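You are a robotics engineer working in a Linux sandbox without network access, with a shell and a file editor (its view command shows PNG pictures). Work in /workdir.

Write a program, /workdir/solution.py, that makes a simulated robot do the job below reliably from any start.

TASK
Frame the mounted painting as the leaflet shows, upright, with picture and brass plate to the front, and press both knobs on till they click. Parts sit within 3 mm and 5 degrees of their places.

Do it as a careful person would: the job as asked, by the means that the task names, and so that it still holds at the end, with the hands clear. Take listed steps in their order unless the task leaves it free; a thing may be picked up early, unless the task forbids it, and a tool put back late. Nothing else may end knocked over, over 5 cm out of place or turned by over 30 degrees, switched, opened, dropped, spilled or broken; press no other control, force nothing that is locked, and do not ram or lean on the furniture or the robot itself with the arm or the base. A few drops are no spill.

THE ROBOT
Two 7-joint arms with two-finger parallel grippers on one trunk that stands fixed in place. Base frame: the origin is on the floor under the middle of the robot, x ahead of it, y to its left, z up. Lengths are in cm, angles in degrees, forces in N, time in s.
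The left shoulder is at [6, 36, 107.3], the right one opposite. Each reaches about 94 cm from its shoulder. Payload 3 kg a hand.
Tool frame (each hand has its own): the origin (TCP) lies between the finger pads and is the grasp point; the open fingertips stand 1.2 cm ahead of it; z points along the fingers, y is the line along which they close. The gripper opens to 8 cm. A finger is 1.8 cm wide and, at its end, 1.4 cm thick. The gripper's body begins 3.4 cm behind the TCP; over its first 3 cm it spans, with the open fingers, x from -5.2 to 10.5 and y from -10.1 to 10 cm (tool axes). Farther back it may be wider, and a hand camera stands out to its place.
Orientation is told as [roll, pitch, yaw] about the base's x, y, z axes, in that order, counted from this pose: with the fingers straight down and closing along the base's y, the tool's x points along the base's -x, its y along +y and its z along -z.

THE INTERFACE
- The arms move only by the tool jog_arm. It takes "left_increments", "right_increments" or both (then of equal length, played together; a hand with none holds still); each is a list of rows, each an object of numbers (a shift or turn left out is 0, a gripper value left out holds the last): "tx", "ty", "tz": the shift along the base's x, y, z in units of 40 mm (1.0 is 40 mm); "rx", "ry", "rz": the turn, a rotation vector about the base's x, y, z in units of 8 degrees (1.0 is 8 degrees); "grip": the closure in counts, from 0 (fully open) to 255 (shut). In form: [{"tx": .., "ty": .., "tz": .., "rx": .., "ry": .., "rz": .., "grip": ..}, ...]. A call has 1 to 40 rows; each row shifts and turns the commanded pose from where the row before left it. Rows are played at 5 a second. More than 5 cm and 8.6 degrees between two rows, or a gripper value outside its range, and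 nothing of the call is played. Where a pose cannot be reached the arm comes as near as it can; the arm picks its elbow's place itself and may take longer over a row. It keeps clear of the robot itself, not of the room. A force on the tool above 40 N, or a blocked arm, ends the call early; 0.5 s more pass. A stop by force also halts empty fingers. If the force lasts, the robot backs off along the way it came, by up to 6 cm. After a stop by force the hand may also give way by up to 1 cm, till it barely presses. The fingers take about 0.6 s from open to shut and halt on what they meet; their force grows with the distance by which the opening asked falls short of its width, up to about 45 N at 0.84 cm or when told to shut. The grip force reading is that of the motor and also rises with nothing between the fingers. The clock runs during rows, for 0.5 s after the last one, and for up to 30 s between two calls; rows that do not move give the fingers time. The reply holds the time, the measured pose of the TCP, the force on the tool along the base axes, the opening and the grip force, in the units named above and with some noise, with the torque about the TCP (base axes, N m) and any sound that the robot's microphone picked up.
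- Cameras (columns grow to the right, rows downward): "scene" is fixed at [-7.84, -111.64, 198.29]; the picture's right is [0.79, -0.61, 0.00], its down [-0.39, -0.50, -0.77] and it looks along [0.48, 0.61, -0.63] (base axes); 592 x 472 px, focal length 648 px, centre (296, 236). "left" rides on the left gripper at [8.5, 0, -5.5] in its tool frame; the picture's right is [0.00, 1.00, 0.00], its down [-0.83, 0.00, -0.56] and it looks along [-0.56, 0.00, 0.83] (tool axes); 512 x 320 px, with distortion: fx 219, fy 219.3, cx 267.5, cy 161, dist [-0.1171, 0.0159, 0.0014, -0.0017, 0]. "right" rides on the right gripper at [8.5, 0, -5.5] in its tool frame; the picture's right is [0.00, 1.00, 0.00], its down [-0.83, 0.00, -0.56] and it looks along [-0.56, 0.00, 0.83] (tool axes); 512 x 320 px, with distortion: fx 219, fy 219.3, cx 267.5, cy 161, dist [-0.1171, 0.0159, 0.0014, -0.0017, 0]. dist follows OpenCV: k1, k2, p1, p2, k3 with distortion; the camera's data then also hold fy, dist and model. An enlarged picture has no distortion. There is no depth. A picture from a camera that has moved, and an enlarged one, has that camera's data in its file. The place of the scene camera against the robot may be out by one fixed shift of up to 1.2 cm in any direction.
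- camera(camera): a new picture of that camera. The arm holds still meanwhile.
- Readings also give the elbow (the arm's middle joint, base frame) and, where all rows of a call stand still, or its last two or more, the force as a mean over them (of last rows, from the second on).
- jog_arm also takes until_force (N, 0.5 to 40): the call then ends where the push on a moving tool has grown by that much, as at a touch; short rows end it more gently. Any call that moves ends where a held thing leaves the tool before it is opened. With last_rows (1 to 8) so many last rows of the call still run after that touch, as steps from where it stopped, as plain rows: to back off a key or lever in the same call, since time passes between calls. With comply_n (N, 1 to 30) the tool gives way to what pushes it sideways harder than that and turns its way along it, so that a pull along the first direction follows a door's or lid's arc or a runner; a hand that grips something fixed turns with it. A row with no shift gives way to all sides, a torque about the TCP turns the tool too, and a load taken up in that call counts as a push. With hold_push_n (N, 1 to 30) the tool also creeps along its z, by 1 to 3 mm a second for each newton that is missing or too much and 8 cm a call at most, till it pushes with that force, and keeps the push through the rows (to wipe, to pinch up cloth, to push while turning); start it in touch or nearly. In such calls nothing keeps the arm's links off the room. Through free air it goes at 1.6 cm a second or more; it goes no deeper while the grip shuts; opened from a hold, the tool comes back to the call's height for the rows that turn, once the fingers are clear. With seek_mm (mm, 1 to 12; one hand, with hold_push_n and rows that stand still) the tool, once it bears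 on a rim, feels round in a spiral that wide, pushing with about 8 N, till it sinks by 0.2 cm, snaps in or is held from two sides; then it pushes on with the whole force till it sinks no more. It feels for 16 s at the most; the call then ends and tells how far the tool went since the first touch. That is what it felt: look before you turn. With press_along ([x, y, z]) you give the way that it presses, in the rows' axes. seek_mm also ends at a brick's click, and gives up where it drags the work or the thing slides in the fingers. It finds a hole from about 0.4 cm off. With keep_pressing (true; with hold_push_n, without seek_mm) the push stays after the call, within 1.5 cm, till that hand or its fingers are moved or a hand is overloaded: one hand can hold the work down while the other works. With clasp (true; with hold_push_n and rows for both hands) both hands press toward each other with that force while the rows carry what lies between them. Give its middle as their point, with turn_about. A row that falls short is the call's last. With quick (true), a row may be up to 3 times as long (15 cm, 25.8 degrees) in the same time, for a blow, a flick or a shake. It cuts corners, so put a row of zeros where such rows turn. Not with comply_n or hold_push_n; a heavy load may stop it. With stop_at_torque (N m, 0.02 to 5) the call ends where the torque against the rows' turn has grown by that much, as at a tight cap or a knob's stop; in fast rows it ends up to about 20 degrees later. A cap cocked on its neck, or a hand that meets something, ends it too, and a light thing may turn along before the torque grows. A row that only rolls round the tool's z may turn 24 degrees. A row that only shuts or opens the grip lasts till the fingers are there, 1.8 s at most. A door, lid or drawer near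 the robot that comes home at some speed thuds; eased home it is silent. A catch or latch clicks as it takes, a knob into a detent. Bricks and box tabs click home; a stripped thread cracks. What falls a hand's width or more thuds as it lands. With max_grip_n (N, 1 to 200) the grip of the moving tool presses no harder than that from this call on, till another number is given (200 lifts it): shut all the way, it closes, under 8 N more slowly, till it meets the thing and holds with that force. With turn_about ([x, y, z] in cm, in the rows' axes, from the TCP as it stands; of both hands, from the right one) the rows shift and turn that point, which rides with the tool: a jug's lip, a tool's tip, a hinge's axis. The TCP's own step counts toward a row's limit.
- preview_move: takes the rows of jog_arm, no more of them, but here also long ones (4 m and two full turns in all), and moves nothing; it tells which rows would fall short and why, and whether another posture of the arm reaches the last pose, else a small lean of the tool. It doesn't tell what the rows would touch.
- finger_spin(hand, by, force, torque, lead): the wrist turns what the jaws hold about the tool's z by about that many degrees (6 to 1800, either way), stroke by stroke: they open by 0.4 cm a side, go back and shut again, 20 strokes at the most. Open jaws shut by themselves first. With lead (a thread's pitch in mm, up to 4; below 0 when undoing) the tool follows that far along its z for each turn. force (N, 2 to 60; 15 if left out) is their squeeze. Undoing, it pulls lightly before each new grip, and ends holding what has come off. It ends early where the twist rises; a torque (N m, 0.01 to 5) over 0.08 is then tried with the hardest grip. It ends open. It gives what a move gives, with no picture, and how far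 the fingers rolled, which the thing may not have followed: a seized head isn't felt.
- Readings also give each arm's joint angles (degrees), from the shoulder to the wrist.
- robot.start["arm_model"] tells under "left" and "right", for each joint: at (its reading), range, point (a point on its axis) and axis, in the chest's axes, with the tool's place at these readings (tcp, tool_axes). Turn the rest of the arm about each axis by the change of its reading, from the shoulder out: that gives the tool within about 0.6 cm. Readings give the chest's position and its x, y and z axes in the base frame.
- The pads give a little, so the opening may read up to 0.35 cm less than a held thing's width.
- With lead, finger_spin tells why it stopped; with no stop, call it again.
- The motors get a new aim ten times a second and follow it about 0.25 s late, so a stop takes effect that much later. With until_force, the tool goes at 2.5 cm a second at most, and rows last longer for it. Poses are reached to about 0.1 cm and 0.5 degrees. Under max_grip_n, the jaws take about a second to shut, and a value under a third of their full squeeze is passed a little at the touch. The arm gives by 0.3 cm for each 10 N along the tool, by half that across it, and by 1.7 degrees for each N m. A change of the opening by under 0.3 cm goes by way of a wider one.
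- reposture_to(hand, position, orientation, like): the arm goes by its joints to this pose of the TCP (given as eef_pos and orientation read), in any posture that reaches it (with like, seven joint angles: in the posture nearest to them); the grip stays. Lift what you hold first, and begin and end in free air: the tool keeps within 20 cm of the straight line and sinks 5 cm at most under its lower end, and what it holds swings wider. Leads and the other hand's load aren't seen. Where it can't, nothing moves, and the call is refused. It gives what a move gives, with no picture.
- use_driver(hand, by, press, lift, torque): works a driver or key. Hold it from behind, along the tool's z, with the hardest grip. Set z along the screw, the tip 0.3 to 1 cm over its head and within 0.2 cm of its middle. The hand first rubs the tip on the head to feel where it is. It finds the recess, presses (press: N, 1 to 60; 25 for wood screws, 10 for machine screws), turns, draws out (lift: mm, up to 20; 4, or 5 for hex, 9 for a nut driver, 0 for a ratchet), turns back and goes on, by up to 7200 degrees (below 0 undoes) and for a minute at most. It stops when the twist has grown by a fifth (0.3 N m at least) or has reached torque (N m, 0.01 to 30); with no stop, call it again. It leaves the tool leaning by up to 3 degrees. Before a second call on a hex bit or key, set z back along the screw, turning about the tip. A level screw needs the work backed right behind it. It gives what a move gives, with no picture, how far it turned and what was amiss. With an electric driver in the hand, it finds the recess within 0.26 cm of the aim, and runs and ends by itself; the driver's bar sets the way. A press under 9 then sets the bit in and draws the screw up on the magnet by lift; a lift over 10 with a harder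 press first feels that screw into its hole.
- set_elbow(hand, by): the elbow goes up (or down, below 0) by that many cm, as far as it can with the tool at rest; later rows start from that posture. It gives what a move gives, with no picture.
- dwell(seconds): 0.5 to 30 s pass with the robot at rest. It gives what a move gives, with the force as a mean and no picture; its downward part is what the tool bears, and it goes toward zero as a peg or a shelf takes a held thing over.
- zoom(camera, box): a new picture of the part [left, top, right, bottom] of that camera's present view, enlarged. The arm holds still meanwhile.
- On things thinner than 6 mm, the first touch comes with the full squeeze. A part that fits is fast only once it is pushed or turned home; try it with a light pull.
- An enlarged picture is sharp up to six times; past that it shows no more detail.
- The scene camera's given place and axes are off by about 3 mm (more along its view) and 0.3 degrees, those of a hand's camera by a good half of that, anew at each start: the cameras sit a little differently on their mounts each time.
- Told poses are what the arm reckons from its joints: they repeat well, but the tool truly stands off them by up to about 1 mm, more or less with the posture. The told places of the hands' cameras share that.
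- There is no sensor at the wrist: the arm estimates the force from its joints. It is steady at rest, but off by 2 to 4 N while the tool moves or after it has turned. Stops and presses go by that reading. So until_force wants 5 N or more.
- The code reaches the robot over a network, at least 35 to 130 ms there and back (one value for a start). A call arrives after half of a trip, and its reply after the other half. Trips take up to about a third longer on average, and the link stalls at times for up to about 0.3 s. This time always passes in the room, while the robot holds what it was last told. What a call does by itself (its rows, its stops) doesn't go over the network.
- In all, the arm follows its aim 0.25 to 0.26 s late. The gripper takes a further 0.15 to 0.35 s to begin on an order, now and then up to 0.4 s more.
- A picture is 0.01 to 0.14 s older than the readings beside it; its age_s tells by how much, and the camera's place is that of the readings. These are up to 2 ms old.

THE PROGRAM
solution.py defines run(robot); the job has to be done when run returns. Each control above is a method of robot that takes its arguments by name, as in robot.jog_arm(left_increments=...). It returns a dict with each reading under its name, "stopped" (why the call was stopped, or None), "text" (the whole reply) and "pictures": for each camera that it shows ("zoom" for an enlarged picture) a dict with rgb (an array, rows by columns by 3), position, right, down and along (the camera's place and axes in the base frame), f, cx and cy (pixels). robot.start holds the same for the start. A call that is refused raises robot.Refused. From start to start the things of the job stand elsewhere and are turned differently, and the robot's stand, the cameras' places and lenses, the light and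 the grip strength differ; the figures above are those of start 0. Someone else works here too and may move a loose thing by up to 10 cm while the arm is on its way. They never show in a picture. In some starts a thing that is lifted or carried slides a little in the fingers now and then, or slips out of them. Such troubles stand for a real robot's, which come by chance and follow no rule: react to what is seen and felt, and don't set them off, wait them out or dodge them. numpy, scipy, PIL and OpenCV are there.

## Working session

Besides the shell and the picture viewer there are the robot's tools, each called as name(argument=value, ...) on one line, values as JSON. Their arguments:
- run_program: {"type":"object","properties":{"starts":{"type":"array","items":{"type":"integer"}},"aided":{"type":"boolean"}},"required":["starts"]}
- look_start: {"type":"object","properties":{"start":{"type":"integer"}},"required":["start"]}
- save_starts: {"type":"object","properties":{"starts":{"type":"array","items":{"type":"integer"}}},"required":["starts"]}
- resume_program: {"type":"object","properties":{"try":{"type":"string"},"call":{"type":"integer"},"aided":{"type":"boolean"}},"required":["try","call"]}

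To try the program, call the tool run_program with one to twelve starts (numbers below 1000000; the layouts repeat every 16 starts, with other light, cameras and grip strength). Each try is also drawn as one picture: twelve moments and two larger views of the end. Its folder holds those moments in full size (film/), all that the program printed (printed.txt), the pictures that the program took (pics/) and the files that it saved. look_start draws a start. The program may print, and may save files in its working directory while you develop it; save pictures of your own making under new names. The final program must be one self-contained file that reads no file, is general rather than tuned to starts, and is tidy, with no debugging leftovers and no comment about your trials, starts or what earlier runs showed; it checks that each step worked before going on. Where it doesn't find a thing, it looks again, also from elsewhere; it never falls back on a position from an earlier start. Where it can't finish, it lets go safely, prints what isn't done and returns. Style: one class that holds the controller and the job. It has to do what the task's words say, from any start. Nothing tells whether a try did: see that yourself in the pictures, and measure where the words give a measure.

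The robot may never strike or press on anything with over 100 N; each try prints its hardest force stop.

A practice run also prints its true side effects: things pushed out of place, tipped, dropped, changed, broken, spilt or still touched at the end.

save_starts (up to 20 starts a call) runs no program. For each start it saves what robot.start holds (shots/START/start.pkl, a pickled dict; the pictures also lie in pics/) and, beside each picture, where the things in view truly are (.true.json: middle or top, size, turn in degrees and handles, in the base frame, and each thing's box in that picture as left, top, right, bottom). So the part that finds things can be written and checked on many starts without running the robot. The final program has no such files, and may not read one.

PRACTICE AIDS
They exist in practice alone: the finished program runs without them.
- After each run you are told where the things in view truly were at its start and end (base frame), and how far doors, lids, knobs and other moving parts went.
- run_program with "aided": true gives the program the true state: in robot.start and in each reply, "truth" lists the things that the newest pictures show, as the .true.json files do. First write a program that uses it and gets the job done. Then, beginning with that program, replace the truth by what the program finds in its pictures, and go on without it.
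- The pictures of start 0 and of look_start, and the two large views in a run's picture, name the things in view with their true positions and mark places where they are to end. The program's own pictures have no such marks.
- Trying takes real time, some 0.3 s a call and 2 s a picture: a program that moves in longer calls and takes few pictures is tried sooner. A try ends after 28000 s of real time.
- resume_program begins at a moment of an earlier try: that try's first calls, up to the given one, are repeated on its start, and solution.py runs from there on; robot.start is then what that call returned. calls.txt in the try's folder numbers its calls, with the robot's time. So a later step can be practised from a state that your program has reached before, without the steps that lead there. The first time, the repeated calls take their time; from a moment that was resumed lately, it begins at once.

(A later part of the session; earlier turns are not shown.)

```bash
cd /workdir/dev; cat geo.py
```

```text
"""Frames a painting with two arms: plinth, posts, four sheets, rail and knobs."""
import copy
import itertools
import re
from types import SimpleNamespace

import cv2
import numpy as np
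from scipy.sparse import csr_array
from scipy.sparse.csgraph import dijkstra
from scipy.spatial import KDTree
from scipy.spatial.transform import Rotation

# Lengths are in cm and angles in degrees. A pose is a 4 x 4 matrix; a box is a
# pair (pose of its middle, half sizes).
HANDS = ("left", "right")
OTHER = {"left": "right", "right": "left"}
SIDE = {"left": 1, "right": -1}
X, Y, Z = np.eye(3)


def shift(x=0.0, y=0.0, z=0.0):
    pose = np.eye(4)
    pose[:3, 3] = x if np.ndim(x) else (x, y, z)
    return pose


def turn(axis, degrees):
    pose = np.eye(4)
    pose[:3, :3] = Rotation.from_rotvec(np.asarray(axis) * degrees, degrees=True).as_matrix()
    return pose


def placed(x, y, z, yaw=0.0):
    return shift(x, y, z) @ turn(Z, yaw)


def inverse(pose):
    back = np.eye(4)
    back[:3, :3] = pose[:3, :3].T
    back[:3, 3] = -pose[:3, :3].T @ pose[:3, 3]
    return back


def squared(pose):
    """The pose with the rounding errors taken out of its axes."""
    exact = shift(pose[:3, 3])
    left, _, right = np.linalg.svd(pose[:3, :3])
    exact[:3, :3] = left @ right
    return exact


def apply(pose, points):
    return np.asarray(points, float) @ pose[:3, :3].T + pose[:3, 3]


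def unit(v):
    return v / np.maximum(np.linalg.norm(v, axis=-1, keepdims=True), 1e-9)


def difference(a, b):
    """Shift and turn (rotation vector, base axes) that lead from pose a to pose b."""
    spin = Rotation.from_matrix(b[:3, :3] @ a[:3, :3].T).as_rotvec(degrees=True)
    return b[:3, 3] - a[:3, 3], spin


def distance(a, b):
    return tuple(float(np.linalg.norm(d)) for d in difference(a, b))


def between(a, b, share):
    step, spin = difference(a, b)
    pose = turn(spin, share) @ a
    pose[:3, 3] = a[:3, 3] + step * share
    return pose


def yaw_of(pose):
    return float(np.degrees(np.arctan2(pose[1, 0], pose[0, 0])))


def about(point, spin):
    return shift(point) @ spin @ shift(-np.asarray(point, float))


def slid(pose, motion):
    """The pose after as much of a motion as lies in the plane of the table."""
    return shift(*(motion @ pose)[:2, 3], pose[2, 3]) @ turn(Z, yaw_of(motion)) @ shift(-pose[:3, 3]) @ pose


def levelled(pose):
    """The pose turned so that its steepest axis is plumb."""
    axis = pose[:3, np.abs(pose[2, :3]).argmax()]
    spin = Rotation.align_vectors([Z], [axis * np.sign(axis[2])])[0].as_rotvec(degrees=True)
    return about(pose[:3, 3], turn(spin, 1)) @ pose


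def box(low, high):
    low, high = np.array(low, float), np.array(high, float)
    return shift((low + high) / 2), np.abs(high - low) / 2


def moved(pose, boxes):
    return [(pose @ middle, half) for middle, half in boxes]


def stacked(boxes):
    return np.array([b[0] for b in boxes]), np.array([b[1] for b in boxes])


def gaps(poses_a, halves_a, poses_b, halves_b):
    """For pairs of boxes, a lower bound of their distance (below 0: they overlap)."""
    ra, rb = poses_a[:, :3, :3], poses_b[:, :3, :3]
    r = np.einsum("nki,nkj->nij", ra, rb)
    t = np.einsum("nki,nk->ni", ra, poses_b[:, :3, 3] - poses_a[:, :3, 3])
    size = np.abs(r)
    out_a = np.abs(t) - halves_a - np.einsum("nij,nj->ni", size, halves_b)
    out_b = np.abs(np.einsum("nij,ni->nj", r, t)) - halves_b - np.einsum("nij,ni->nj", size, halves_a)
    gap = np.maximum(out_a.max(1), out_b.max(1))
    for out in (out_a, out_b):
        gap = np.where(gap > 0, np.maximum(gap, np.linalg.norm(np.maximum(out, 0), axis=1)), gap)
    for i, j in itertools.product(range(3), repeat=2):
        i1, i2, j1, j2 = (i + 1) % 3, (i + 2) % 3, (j + 1) % 3, (j + 2) % 3
        length = np.sqrt(np.maximum(1 - r[:, i, j] ** 2, 1e-9))
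        apart = (np.abs(t[:, i2] * r[:, i1, j] - t[:, i1] * r[:, i2, j])
                 - halves_a[:, i1] * size[:, i2, j] - halves_a[:, i2] * size[:, i1, j]
                 - halves_b[:, j1] * size[:, i, j2] - halves_b[:, j2] * size[:, i, j1])
        gap = np.where(length > 0.05, np.maximum(gap, apart / length), gap)
    return gap


def clearance(poses, halves, obstacles, far=8.0):
    """Least gap to the obstacles for each of N sets of boxes (poses: N x B x 4 x 4)."""
    least = np.full(len(poses), far)
    if obstacles:
        others, other_halves = stacked(obstacles)
        local = np.einsum("oki,nbok->nboi", others[:, :3, :3], poses[:, :, None, :3, 3] - others[:, :3, 3])
        outside = np.linalg.norm(np.maximum(np.abs(local) - other_halves, 0), axis=-1)
        n, b, o = np.nonzero(outside - np.linalg.norm(halves, axis=1)[:, None] < far)
        if len(n):
            np.minimum.at(least, n, gaps(poses[n, b], halves[b], others[o], other_halves[o]))
    return least


def box_clearance(frames, boxes, obstacles):
    """Least gap to the obstacles of a rigid set of boxes at each of the frames."""
    middles, halves = stacked(boxes)
    return clearance(np.array(frames)[:, None] @ middles, halves, obstacles)


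# ---------------------------------------------------------------- the robot

DOWN = turn(Y, 180)
PALM = [box((-2.8, -10.5, -6.0), (2.8, 10.5, -3.2)), box((-3.5, -10.6, -10.5), (3.5, 10.6, -6.0)),
        box((7.0, -2.0, -8.8), (11.3, 2.0, -4.2)), box((3, -1, -10.5), (8, 1, -6)),
        box((-5.6, -2.6, -9.0), (-2, 2.6, -4.1)), box((-5, -5, -16), (5, 5, -10.5))]
TRUNK = [box((-40, -60, 0), (24, 60, 76)), box((-30, -18, 70), (10, 18, 122))]
SHOULDER = {hand: box((-8, 24 * SIDE[hand], 70), (17, 48 * SIDE[hand], 116)) for hand in HANDS}
ARM_LENGTH, WRIST_OFFSET, FLANGE, FINGERTIP = 71.7, 8.8, 20.7, 1.2
EASY_POSTURE = np.array([15.0, 10, 5, 110, 0, 70, -45])


def finger_boxes(opening):
    half = opening / 2
    return [box((-0.95, side * a, low), (0.95, side * b, high)) for side in (1, -1)
            for a, b, low, high in ((half, half + 1.45, -0.9, FINGERTIP), (half + 0.3, half + 2.7, -3.4, -0.9))]


def tool_pose(position, orientation):
    pose = shift(np.array(position))
    pose[:3, :3] = Rotation.from_euler("xyz", orientation, degrees=True).as_matrix() @ DOWN[:3, :3]
    return pose


def camera_mount(reading, hand):
    """The pose of a hand's camera in the tool's axes, as the robot tells it."""
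    picture = reading["pictures"][hand]
    pose = shift(np.array(picture["position"]))
    pose[:3, :3] = np.c_[picture["right"], picture["down"], picture["along"]]
    return squared(inverse(tool_pose(reading[f"{hand}_eef_pos"], reading[f"{hand}_orientation"])) @ pose)


def arm_chain(reading, hand):
    """The arm's joint axes and link boxes in the base frame, at the model's joint angles."""
    model = reading["arm_model"][hand]
    chest = shift(np.array(reading["chest position"]))
    chest[:3, :3] = np.array(reading["chest axes"]).T
    points, axes = apply(chest, model["point"]), unit(np.array(model["axis"]) @ chest[:3, :3].T)
    tool = shift(np.array(model["tcp"]))
    tool[:3, :3] = Rotation.from_matrix(np.array(model["tool_axes"]).T).as_matrix()
    tool = chest @ tool

    def frame(origin, z, y):
        pose = shift(origin)
        y = unit(y - z * (y @ z))
        pose[:3, :3] = np.c_[np.cross(y, z), y, z]
        return pose

    reach = tool[:3, 2]
    upper = frame(points[1], unit(points[3] - points[1]), axes[3])
    fore = frame(points[4], axes[4] * np.sign(axes[4] @ (points[3] - points[4])), -SIDE[hand] * axes[5])
    wrist = frame(points[4], reach, np.cross(reach, tool[:3, 3] - points[4]))
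    links = [(2, upper, box((-7, -10, 20), (7, 10, 39))),
             (4, fore, box((-6, -6, 16), (6, 6, 42))),
             (4, fore, box((-5.5, -6.5, -5.5), (5.5, 13.5, 18))),
             (5, wrist, box((-5.5, -5.5, -8), (13.8, 5.5, 6))),
             (6, tool, box((-3.3, 0, -16), (3.3, 9.3 * SIDE[hand], -10.7)))]
    return SimpleNamespace(at=np.array(model["at"]), limits=np.array(model["range"]), points=points, axes=axes,
                           tool=tool, links=[(j, pose @ b[0], b[1]) for j, pose, b in links])


def forward(chain, angles):
    """For N postures: how each of the seven links has moved (N x 7 x 4 x 4)."""
    change = np.radians(np.atleast_2d(angles) - chain.at)
    skew = np.cross(np.eye(3)[None], chain.axes[:, None])
    spins = np.eye(3) + np.sin(change)[..., None, None] * skew + (1 - np.cos(change))[..., None, None] * (skew @ skew)
    frames = np.zeros(change.shape + (4, 4))
    frames[..., :3, :3], frames[..., 3, 3] = spins, 1
    frames[..., :3, 3] = chain.points - (spins @ chain.points[..., None])[..., 0]
    for j in range(1, 7):
        frames[:, j] = frames[:, j - 1] @ frames[:, j]
    return frames


def arm_boxes(chain, angles, carried):
    """For N postures: the poses and half sizes of the arm's boxes and of those that the tool carries."""
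    frames = forward(chain, angles)
    links = chain.links + [(6, chain.tool @ middle, half) for middle, half in carried]
    return (frames[:, [link[0] for link in links]] @ np.array([link[1] for link in links]),
            np.array([link[2] for link in links]))


def solve_postures(chain, poses, seeds, rounds=45, relax=0.25):
    """Joint angles that put the tool at each pose, and whether each was reached."""
    angles = np.array(seeds, float)
    low, high = chain.limits[:, 0] + 9, chain.limits[:, 1] - 9
    low[3] = 38
    middle, span = (low + high) / 2, (high - low) / 2
    for left in range(rounds, -1, -1):
        frames = forward(chain, angles)
        tool = frames[:, 6] @ chain.tool
        spin = Rotation.from_matrix(poses[:, :3, :3] @ tool[:, :3, :3].transpose(0, 2, 1)).as_rotvec()
        error = np.c_[(poses[:, :3, 3] - tool[:, :3, 3]) / 40, spin]
        size = np.linalg.norm(error, axis=1, keepdims=True)
        if left == 0:
            return angles, size[:, 0] < 0.003
        axes = (frames[..., :3, :3] @ chain.axes[..., None])[..., 0]
        points = (frames[..., :3, :3] @ chain.points[..., None])[..., 0] + frames[..., :3, 3]
        jacobian = np.concatenate([np.cross(axes, tool[:, None, :3, 3] - points) / 40, axes], axis=2)
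        normal = jacobian.transpose(0, 2, 1) @ jacobian + (1e-4 + 0.02 * size[..., None]) * np.eye(6)
        pull = -((angles - middle) / span) ** 7 - np.radians(angles - EASY_POSTURE) * [0.2, 0, 0.4, 0, 0, 0, 0]
        pull *= relax if left > 6 else 0
        rest = error * np.minimum(1, 0.4 / np.maximum(size, 1e-9)) - (pull[:, None] @ jacobian)[:, 0]
        step = pull + (jacobian @ np.linalg.solve(normal, rest[..., None]))[..., 0]
        angles = np.clip(angles + np.degrees(step), low, high)


def posture_cost(chain, angles):
    """How near to the joints' ends, how stretched and how twisted the postures are."""
    room = np.minimum(angles - chain.limits[:, 0], chain.limits[:, 1] - angles)
    room[..., 3] = np.minimum(room[..., 3], angles[..., 3] - 30)
    twist = ((angles - EASY_POSTURE) / [120, 400, 90, 400, 130, 400, 400]) ** 2
    return (np.maximum(1 - room / 40, 0) ** 2).sum(-1) * 3 + twist.sum(-1)


# ---------------------------------------------------------------- the parts

def box_edges(middle, half, sharp=True):
    """Rows of: both ends of an edge, the normals of its two faces, and 1 if it shows as a crease."""
    rows = []
    for axis, a, b in itertools.product(range(3), (-1, 1), (-1, 1)):
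        along, first, second = np.roll(middle[:3, :3].T, -axis, 0)
        sizes = np.roll(half, -axis)
        centre = middle[:3, 3] + a * sizes[1] * first + b * sizes[2] * second
        rows.append(np.r_[centre - sizes[0] * along, centre + sizes[0] * along, a * first, b * second, sharp])
    return rows


def rim_edges(corners, normal):
    return [np.r_[a, b, normal, normal, 1] for a, b in zip(corners, np.roll(corners, -1, 0))]


def circle(radius, y, z, count=20):
    angle = np.linspace(0, 2 * np.pi, count, endpoint=False)
    return np.c_[radius * np.cos(angle), y + radius * np.sin(angle), np.full(count, z)]


def turned_edges(profile, creases=()):
    """Edges of a body turned about z from (radius, z) pairs; but for the creases they show only on its outline."""
    rings = np.array([circle(radius, 0, z) for radius, z in profile])
    ahead = np.roll(rings, -1, 1)
    normals = unit(np.cross(ahead[:-1] + ahead[1:] - rings[:-1] - rings[1:], rings[1:] - rings[:-1]))
    rows = []
    for i, k in itertools.product(range(len(profile) - 1), range(rings.shape[1])):
        rows.append(np.r_[rings[i, k], rings[i + 1, k], normals[i, k], normals[i, k - 1], 0])
        if i:
            rows.append(np.r_[rings[i, k], ahead[i, k], normals[i, k], normals[i - 1, k], i in creases])
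    return rows


def rectangle(half_x, half_y, y, z):
    return np.array([(-half_x, y - half_y, z), (half_x, y - half_y, z), (half_x, y + half_y, z), (-half_x, y + half_y, z)])


# A part's axes are those it has in the finished frame: x to the back, z up. A post's
# grooves face its +y. The plinth's origin is on its top, every other part's at its foot.
SOCKET_Y, PLINTH_HEIGHT = 6.9, 2.4
POST_HEIGHT, TENON, DOWEL = 18.0, 1.8, 2.2
SHEET_WIDTH, SHEET_HEIGHT, SLOT_FLOOR = 12.7, 17.8, 0.6
RAIL_HEIGHT, KNOB_HEIGHT = 1.4, 2.2
GROOVE_X = {"board": 0.99, "painting": 0.33, "mount": -0.33, "pane": -0.99}
BARS = ("rail", "post")
SHEET_MIDDLE = shift(0, 0, SHEET_HEIGHT / 2)
SHEET_FLIPS = [np.eye(4)] + [about(SHEET_HEIGHT / 2 * Z, turn(axis, 180)) for axis in (X, Y, Z)]


def make_shapes():
    def shape(boxes, edges):
        return SimpleNamespace(boxes=boxes, edges=np.array(edges))

    plinth = box((-4, -10.5, -PLINTH_HEIGHT), (4, 10.5, 0))
    sockets = [e for y in (SOCKET_Y, -SOCKET_Y) for e in rim_edges(rectangle(1.14, 0.74, y, 0), Z)]
    post = box((-1.6, -1.1, 0), (1.6, 1.1, POST_HEIGHT))
    tenon = box((-1.1, -0.7, -TENON), (1.1, 0.7, 0))
    tip = POST_HEIGHT + DOWEL
    dowel = turned_edges([(0.4, POST_HEIGHT), (0.4, tip - 0.25), (0.28, tip), (0.01, tip)])
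    unbroken = [e for e in box_edges(*post) if not (e[1] > 0 and e[4] > 0 and e[2] == e[5])]
    rail = box((-1.8, -8.8, 0), (1.8, 8.8, RAIL_HEIGHT))
    holes = [e for y in (SOCKET_Y, -SOCKET_Y) for e in rim_edges(circle(0.5, y, RAIL_HEIGHT, 12), Z)]
    knob = [(0.01, 0), (0.94, 0), (0.94, 0.95), (1.05, 1.35), (1.05, 1.78), (0.81, 2.04), (0.42, 2.22), (0.01, 2.28)]
    block = box((-3, -4, 0), (3, 4, 2.6))
    page = box((-0.1, -21, 0), (0.1, 21, 30.5))
    leaflet = moved(turn(Y, 30), [page, box((0.3, -21, 0), (24, 21, 30))])
    pad = np.array([[(0.87, 4.9, 0.78), (0.87, 4.9, -0.4)], [(0.57, 4.82, -0.55), (-0.57, 4.82, -0.55)],
                    [(0.87, 4.75, 0.93), (0.87, 4.1, 0.93)], [(-0.87, 4.65, -0.55), (-0.87, 4.15, -0.55)]])
    shapes = {
        "open pads": shape([box((-0.1, -4, -0.1), (0.1, 4, 0.1))],
                           [np.r_[a, b, X, X, 1] for side in (1, -1) for a, b in pad * [1, side, 1]]),
        "plinth": shape([plinth], box_edges(*plinth) + sockets),
        "post": shape([post, tenon, box((-0.3, -0.3, POST_HEIGHT), (0.3, 0.3, tip))],
                      unbroken + [e for e in box_edges(*tenon) if min(e[2], e[5]) < -1] + dowel),
< truncated lines 342-420 >
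...= pixels.reshape(-1, pixels.shape[-2], 2).astype(np.float32)
    values = cv2.remap(image, flat, None, cv2.INTER_LINEAR, borderMode=cv2.BORDER_REPLICATE)
    return values.reshape(pixels.shape[:-1] + image.shape[2:])


def hidden(eye, points, boxes, grow=0.0):
    """Which of the points lie behind one of the boxes as seen from the eye."""
    if not boxes or not len(points):
        return np.zeros(len(points), bool)
    poses, halves = stacked(boxes)
    halves = (halves + grow)[:, None]
    start = np.einsum("bki,bk->bi", poses[:, :3, :3], eye - poses[:, :3, 3])[:, None]
    ray = (points - eye) @ poses[:, :3, :3]
    ray[np.abs(ray) < 1e-9] = 1e-9
    a, b = (-halves - start) / ray, (halves - start) / ray
    enter, leave = np.minimum(a, b).max(-1), np.maximum(a, b).min(-1)
    return ((enter < leave) & (enter > 0) & (enter < 1)).any(0)


def edge_points(view, group, others, spacing=7.0):
    """Points on the visible edges of a group of parts, with the edges' directions and numbers."""
    eye = view.pose[:3, 3]
    ends, seen = [], []
    for part in group:
        edges = SHAPES[part.kind].edges
        sight = unit(apply(inverse(part.pose), eye) - (edges[:, :3] + edges[:, 3:6]) / 2)
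        first, second = (sight * edges[:, 6:9]).sum(1), (sight * edges[:, 9:12]).sum(1)
        shown = (first * second <= 0) | ((edges[:, 12] > 0) & (np.minimum(first, second) > 0.12))
        edge_on = part.holder and part.kind in GROOVE_X and np.abs(sight[:, 0]).max() < 0.3
        seen.append(shown & (not edge_on))
        ends.append(apply(part.pose, edges[:, :6].reshape(-1, 2, 3)))
    ends = np.concatenate(ends)[np.concatenate(seen)]
    length = np.linalg.norm(np.diff(project(view, ends), axis=1)[:, 0], axis=1)
    counts = np.where(length > 1.5, np.clip(length / spacing, 1, 120), 0).astype(int)
    number = np.repeat(np.arange(len(ends)), counts)
    share = (np.arange(len(number)) - (np.cumsum(counts) - counts)[number] + 0.5) / counts[number]
    along = (ends[:, 1] - ends[:, 0])[number]
    points = ends[number, 0] + share[:, None] * along
    keep = in_picture(view, project(view, points), 4) & ((points - eye) @ view.pose[:3, 2] > 3)
    solid = [p for p in group + others if p.kind != "pane"]
    keep[keep] = ~(hidden(eye, points[keep], boxes_of([p for p in solid if p.kind != "knob"]), -0.04)
                   | hidden(eye, points[keep], view.robot, 0.15))
    return points[keep], unit(along[keep]), number[keep]


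def edge_normals(view, points, directions):
    pixels = project(view, points)
    tangent = unit(project(view, points + 0.01 * directions) - pixels + 1e-9)
    return pixels, tangent[..., ::-1] * [-1, 1]


def edge_offsets(view, pixels, normals, number, reach):
    """How far along its normal the likeliest picture edge lies from each pixel, and its strength."""
    steps = np.arange(-reach - 2, reach + 2.1, 0.5)
    line = pixels[:, None] + steps[:, None] * normals[:, None]
    beside = 2 * (normals[:, ::-1] * [-1, 1])[:, None]
    profile = sum(sample(view.lab, line + k * beside) for k in (-1, 0, 1)) / 3
    slope = np.linalg.norm(profile[:, 2:] - profile[:, :-2], axis=-1)
    same = (number[1:] == number[:-1])[:, None]
    pooled = slope.copy()
    pooled[1:] += 0.5 * np.where(same, slope[:-1], slope[1:])
    pooled[:-1] += 0.5 * np.where(same, slope[1:], slope[:-1])
    pooled[[0, -1]] += 0.5 * slope[[0, -1]]
    before, here, after = pooled[:, :-2] / 2, pooled[:, 1:-1] / 2, pooled[:, 2:] / 2
    steps = steps[2:-2]
    merit = np.where((here > before) & (here >= after), here / (here + 3), 0) * np.exp(-0.7 * (steps / reach) ** 2)
    rows, best = np.arange(len(merit)), merit.argmax(1)
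    before, here, after = before[rows, best], here[rows, best], after[rows, best]
    offsets = steps[best] + 0.25 * np.clip((after - before) / np.maximum(2 * here - before - after, 1e-6), -1, 1)
    return offsets, np.where(merit[rows, best] > 0, here, 0)


def edge_field(view, blur, mask=1):
    """The picture's edges as a blurred field of doubled gradient angles."""
    dx, dy = (cv2.Sobel(view.lab, cv2.CV_32F, k, 1 - k) / 8 for k in (1, 0))
    xx, yy, xy = (dx * dx).sum(-1), (dy * dy).sum(-1), (dx * dy).sum(-1)
    return cv2.GaussianBlur(np.dstack([xx - yy, 2 * xy]) * (mask / (xx + yy + 2.5))[..., None], (0, 0), blur)


def alignment(view, field, pixels, normals):
    """How well a picture's edges agree with edges through the pixels that have the given normals."""
    doubled = np.stack([normals[..., 0] ** 2 - normals[..., 1] ** 2, 2 * normals[..., 0] * normals[..., 1]], -1)
    return (sample(field, pixels) * doubled).sum(-1) * in_picture(view, pixels)


def silhouette(view, boxes):
    """1 where the picture shows one of the boxes, 0 elsewhere."""
    columns, rows = np.meshgrid(*(np.arange(1.5, size, 4) for size in view.rgb.shape[1::-1]))
    rays = np.c_[(np.c_[columns.ravel(), rows.ravel()] - view.centre) / view.focal, np.ones(rows.size)]
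    shown = hidden(view.pose[:3, 3], apply(view.pose, 300 * rays), boxes, 0.4).reshape(rows.shape)
    return cv2.resize(np.float32(shown), view.rgb.shape[1::-1])


def move_group(group, motion):
    for part in group:
        part.pose = squared(motion @ part.pose)


def edge_weights(number):
    """Weights for the points of numbered edges, so that the long edges don't outvote the short ones."""
    return np.maximum(1, np.bincount(number)[number] / 5) ** -0.6


def likely_motions(views, group, others, motions, grain, count=1):
    """Some of the motions, well apart, that lay the group's edges best on the pictures' edges."""
    scores = np.zeros(len(motions))
    for view in views:
        points, directions, number = edge_points(view, group, others, 10.0)
        if len(points) < 5:
            continue
        field = edge_field(view, max(1.0, grain * view.focal / np.median(np.linalg.norm(points - view.pose[:3, 3], axis=1))))
        spins = motions[:, :3, :3].transpose(0, 2, 1)
        pixels, normals = edge_normals(view, points @ spins + motions[:, None, :3, 3], directions @ spins)
        scores += alignment(view, field, pixels, normals) @ edge_weights(number)
    corners = corners_of(boxes_of(group)[:1]) @ motions[:, :3, :3].transpose(0, 2, 1) + motions[:, None, :3, 3]
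    best = []
    for _ in range(count):
        best.append(scores.argmax())
        scores[np.linalg.norm(corners - corners[best[-1]], axis=-1).max(1) < 0.55] = -np.inf
    return list(motions[best])


def likely_sheets(views, masks, low, high, ground, solid, random):
    """Poses of a sheet on the table, lying or leaning any way, whose outline best fits the unmasked edges."""
    def poses_of(rows):
        poses = np.tile(np.eye(4), (len(rows), 1, 1))
        poses[:, :3, :3] = Rotation.from_rotvec(rows[:, 2:5] * [1, 1, 0]).as_matrix() \
            @ Rotation.from_euler("yz", np.c_[np.full(len(rows), np.pi / 2), rows[:, 4]]).as_matrix()
        poses[:, :2, 3] = rows[:, :2]
        poses[:, 2, 3] = ground + np.abs(poses[:, 2, :3]) @ half + np.abs(rows[:, 5])
        return poses @ inverse(middle)

    def merit(view, field, corners):
        ends = project(view, corners)
        sides = (np.roll(ends, -1, 1) - ends)[:, :, None]
        pixels = ends[:, :, None] + np.linspace(0.1, 0.9, 5)[:, None] * sides
        return np.sqrt(np.maximum(alignment(view, field, pixels, unit(sides[..., ::-1] * [-1, 1])).mean(2), 0)).sum(1)

    middle, half = SHAPES["pane"].boxes[0]
    outline = apply(middle, half * [(0, -1, -1), (0, 1, -1), (0, 1, 1), (0, -1, 1)])
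    x, y, yaw, share = random.uniform((*low[:2], 0, 0), (*high[:2], np.pi, 1), (100000, 4)).T
    tilt, steep = np.where(share < 0.6, share / 2, share * 3 - 1.45), share >= 0.6
    heading = yaw + np.pi / 2 * random.integers(4, size=len(x)) + ~steep * random.uniform(0, np.pi, len(x))
    rows = np.c_[x, y, tilt * np.cos(heading), tilt * np.sin(heading), yaw, random.choice([0, 0, PLINTH_HEIGHT], len(x))]
    for grain, kept in ((1.6, 1000), (1.2, 400), (0.9, 200), (0.6, 100), (0.45, 60), (0.3, 30), (0.2, 15), (0.15, 6)):
        fields = [edge_field(view, grain * view.focal / 50, mask) for view, mask in zip(views, masks)]
        scores = []
        for poses in np.array_split(poses_of(rows.reshape(-1, 6)), 20):
            corners = outline @ poses[:, :3, :3].transpose(0, 2, 1) + poses[:, None, :3, 3]
            scores.append(sum(merit(view, field, corners) for view, field in zip(views, fields)))
        scores = np.concatenate(scores).reshape(len(rows), -1)
        best = rows.reshape(len(rows), -1, 6)[np.arange(len(rows)), scores.argmax(1)][np.argsort(-scores.max(1))[:8 * kept]]
        sunk = box_clearance(poses_of(best), [(middle, half)], solid) < -0.3 - grain / 2
        best = best[np.argsort(sunk, kind="stable")[:kept]]
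        rows = best[:, None] + random.normal(0, grain * np.array([0.6, 0.6, 0.1, 0.1, 0.07, 0.4]), (kept, 20000 // kept, 6))
    return poses_of(best)


def plane_motions(frame, reach, step, swing, swing_step):
    """Shifts along a frame's x and y with turns about its z, as motions in the base frame."""
    offsets = np.arange(-reach, reach + 1e-6, step)
    shifts = np.array([shift(x, y) for x in offsets for y in offsets])
    turns = np.array([turn(Z, a) for a in np.arange(-swing, swing + 1e-6, swing_step)])
    return frame @ (shifts[:, None] @ turns).reshape(-1, 4, 4) @ inverse(frame)


def small_motion(vector):
    return shift(vector[:3]) @ turn(vector[3:6], np.degrees(1))


def fit(views, bodies, others, view_slack=0.0, reaches=(9, 6, 4, 3, 2.5, 2.5)):
    """Lays the edges of rigid groups of parts on the pictures' edges by least squares.

    A body is (group, frame, slack): how far the group may shift along and turn about the
    frame's axes. view_slack tells how far each picture's camera may shift and turn. Returns,
    for each body, the share of its edge points that lie on an edge, and their number.
    """
    slack = [body[2] for body in bodies] + [np.full(6, s) for s in np.broadcast_to(view_slack, len(views))]
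    slack = [np.r_[values[:3], np.radians(values[3:])] for values in slack]
    stiffness = 1 / np.maximum(np.concatenate(slack), 1e-6) ** 2
    total = np.zeros(len(stiffness))
    everything = [part for body in bodies for part in body[0]] + others
    for reach in reaches:
        rows, misses, weights, tallies = [], [], [], np.zeros((len(bodies), 3))
        for (v, view), (b, (group, frame, _)) in itertools.product(enumerate(views, len(bodies)), enumerate(bodies)):
            rest = [part for part in everything if not any(part is member for member in group)]
            points, directions, number = edge_points(view, group, rest)
            if len(points) < 2:
                continue
            pixels, normals = edge_normals(view, points, directions)
            offsets, strength = edge_offsets(view, pixels, normals, number, reach)
            local = apply(inverse(view.pose), points)
            scale = view.focal / local[:, 2:]
            outward = ((pixels - view.centre) * normals).sum(1, keepdims=True)
            slope = np.c_[normals * scale, -outward / local[:, 2:]]
            in_frame = slope @ view.pose[:3, :3].T @ frame[:3, :3]
            row = np.zeros((len(points), len(total)))
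            row[:, 6 * b:6 * b + 6] = np.c_[in_frame, np.cross(apply(inverse(frame), points), in_frame)]
            row[:, 6 * v:6 * v + 6] = np.c_[-slope, -np.cross(local, slope)]
            variance = (0.3 ** 2 + (0.02 * scale[:, 0]) ** 2) * np.maximum(1, np.bincount(number)[number] / 5)
            rows.append(row)
            misses.append(offsets)
            weights.append(np.clip(strength - 0.7, 0, 2.5) / 2.5 / variance)
            on_edge = (strength > 1.0) & (np.abs(offsets) < np.maximum(1.5, 0.04 * scale[:, 0]))
            tallies[b] += edge_weights(number) @ on_edge, edge_weights(number).sum(), len(points)
        if not rows:
            break
        rows, misses, weights = np.concatenate(rows), np.concatenate(misses), np.concatenate(weights)
        step = np.zeros(len(total))
        for width in (1.0, 0.5, 0.35, 0.3):
            weight = weights / (1 + ((misses - rows @ step) / (width * reach)) ** 2) ** 2
            step = np.linalg.solve(rows.T @ (rows * weight[:, None]) + np.diag(stiffness),
                                   rows.T @ (misses * weight) - stiffness * total)
        total += step
        for b, (group, frame, _) in enumerate(bodies):
            move_group(group, frame @ small_motion(step[6 * b:6 * b + 6]) @ inverse(frame))
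        for v, view in enumerate(views, len(bodies)):
            view.pose = view.pose @ small_motion(step[6 * v:6 * v + 6])
    return [(found / max(weight, 1), int(count)) for found, weight, count in tallies]


def make_view(camera, picture, pose, robot_boxes):
    return develop(SimpleNamespace(camera=camera, rgb=np.asarray(picture["rgb"]), pose=pose, robot=robot_boxes,
                                   focal=picture["f"], centre=np.array([picture["cx"], picture["cy"]]) - 0.5))


def develop(view):
    smooth = cv2.GaussianBlur(view.rgb.astype(np.float32) / 255, (0, 0), 0.8)
    view.lab = cv2.cvtColor(smooth, cv2.COLOR_RGB2Lab) * np.float32([0.8, 1, 1])
    view.tint = np.log((smooth[..., 1:2] + 0.04) / (smooth[..., ::2] + 0.04))
    return view


def look_up(view, image, points):
    """The image's values where the points show, and which of the points are in the picture."""
    pixels = project(view, points)
    column, row = (np.clip(pixels[..., k].round(), 0, image.shape[1 - k] - 1).astype(int) for k in (0, 1))
    return image[row, column], in_picture(view, pixels) & ((points - view.pose[:3, 3]) @ view.pose[:3, 2] > 1)


def lattice(middle, half, step):
    """Evenly spread points in a box."""
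    axes = [np.linspace(-h, h, 2 * int(h / step) + 1) if h >= step else [0.0] for h in half]
    return apply(middle, np.stack(np.meshgrid(*axes, indexing="ij"), -1))


def footprint(plan, covered, size, yaws, ring=1.0):
    """How well, and where, a rectangle best fits a covered patch of a plan of the table."""
    centre, found = plan[len(plan) // 2, plan.shape[1] // 2], []
    inner, outer = (tuple(2 * int(s / CELL / 2) + 1 for s in size[::-1] + grow) for grow in (-0.2, 2 * ring + 0.5))
    share = np.prod(inner) / np.prod(outer)
    reach = np.linalg.norm(plan[0, 0] - centre)
    square = lattice(np.eye(4), (reach, reach, 0), CELL)[:, :, 0, :2].astype(np.float32)
    for yaw in yaws:
        spots = square @ turn(Z, yaw)[:2, :2].T.astype(np.float32) + np.float32(centre[:2])
        turned = sample(covered, (spots - np.float32(plan[0, 0, :2]))[..., ::-1] / CELL)
        inside = cv2.blur(turned, inner)
        score = 3 * inside - 2 - (cv2.blur(turned, outer) - share * inside) / (1 - share)
        best = np.unravel_index(score.argmax(), score.shape)
        found.append((float(score[best]), placed(*spots[best], 0, yaw)))
    return max(found, key=lambda entry: entry[0])
```

```bash
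cd /workdir/dev; sed -n 340,422p geo.py
```

```text
        "post": shape([post, tenon, box((-0.3, -0.3, POST_HEIGHT), (0.3, 0.3, tip))],
                      unbroken + [e for e in box_edges(*tenon) if min(e[2], e[5]) < -1] + dowel),
        "rail": shape([rail], box_edges(*rail) + holes),
        "knob": shape([box((-1.0, -1.0, 0), (1.0, 1.0, KNOB_HEIGHT))], turned_edges(knob, (1, 4))),
        "block": shape([block], box_edges(*block)),
        "leaflet": shape(leaflet, box_edges(*leaflet[0], sharp=False)),
    }
    for name in GROOVE_X:
        half = 0.12 if name == "board" else 0.1
        sheet = box((-half, -SHEET_WIDTH / 2, 0), (half, SHEET_WIDTH / 2, SHEET_HEIGHT))
        window = [e for side in (1, -1) for e in rim_edges(np.array(
            [(side * half, y, z) for y, z in ((-4.42, 2.2), (4.42, 2.2), (4.42, 15.6), (-4.42, 15.6))]), side * X)]
        shapes[name] = shape([sheet], box_edges(*sheet, sharp=False) + (window if name == "mount" else []))
    return shapes


SHAPES = make_shapes()


def resting_poses(kind):
    """The ways in which a part can rest on the table, each with the size of its footprint."""
    if kind == "leaflet":
        return [(shift(-4), np.array([8, 42.0]))]
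    middle, half = SHAPES[kind].boxes[0]
    if kind == "knob":
        return [(shift(0, 0, height) @ turn(Y, tilt) @ inverse(middle), np.array([1.5, 1.5]))
                for tilt, height in ((0, 1.1), (85, 1.0), (136, 1.19), (165, 1.17))]
    turns = [np.eye(4)] + [turn(Y, 90)] * (kind == "rail")
    if kind == "post":
        turns = [turn(Y, end) @ turn(Z, face) for end in (90, -90) for face in (0, 90)]
    sizes = [2 * np.abs(spin[:3, :3]) @ half for spin in turns]
    return [(shift(0, 0, size[2] / 2) @ spin @ inverse(middle), size[:2]) for spin, size in zip(turns, sizes)]


def new_part(kind, pose):
    return SimpleNamespace(kind=kind, pose=pose, block=None, examined=False, seat=None, home=False,
                           holder=None, in_hand=None, width=None, origin=None, fell=False)


def boxes_of(parts):
    return [b for part in parts for b in moved(part.pose, SHAPES[part.kind].boxes)]


def corners_of(boxes):
    signs = np.array(list(itertools.product((-1, 1), repeat=3)))
    return np.concatenate([apply(middle, signs * half) for middle, half in boxes])


def middle_of(part):
    return (part.pose @ SHAPES[part.kind].boxes[0][0])[:3, 3]


def length_of(bar):
    """The direction in which a post or the rail is long."""
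    return bar.pose[:3, 2 if bar.kind == "post" else 1]


def is_fallen_sheet(part):
    return part.kind in GROOVE_X and not (part.block or part.holder) and part.seat is None


def is_propped(part):
    return part.kind in BARS and distance(part.pose, levelled(part.pose))[1] > 3


# ---------------------------------------------------------------- seeing

CELL = 0.25


def project(view, points):
    local = (points - view.pose[:3, 3]) @ view.pose[:3, :3]
    return local[..., :2] / np.maximum(local[..., 2:], 0.1) * view.focal + view.centre


def in_picture(view, pixels, border=0):
    return ((pixels > border) & (pixels < np.array(view.rgb.shape[1::-1]) - 1 - border)).all(-1)


def sample(image, pixels):
    flat = pixels.reshape(-1, pixels.shape[-2], 2).astype(np.float32)
    values = cv2.remap(image, flat, None, cv2.INTER_LINEAR, borderMode=cv2.BORDER_REPLICATE)
    return values.reshape(pixels.shape[:-1] + image.shape[2:])
```

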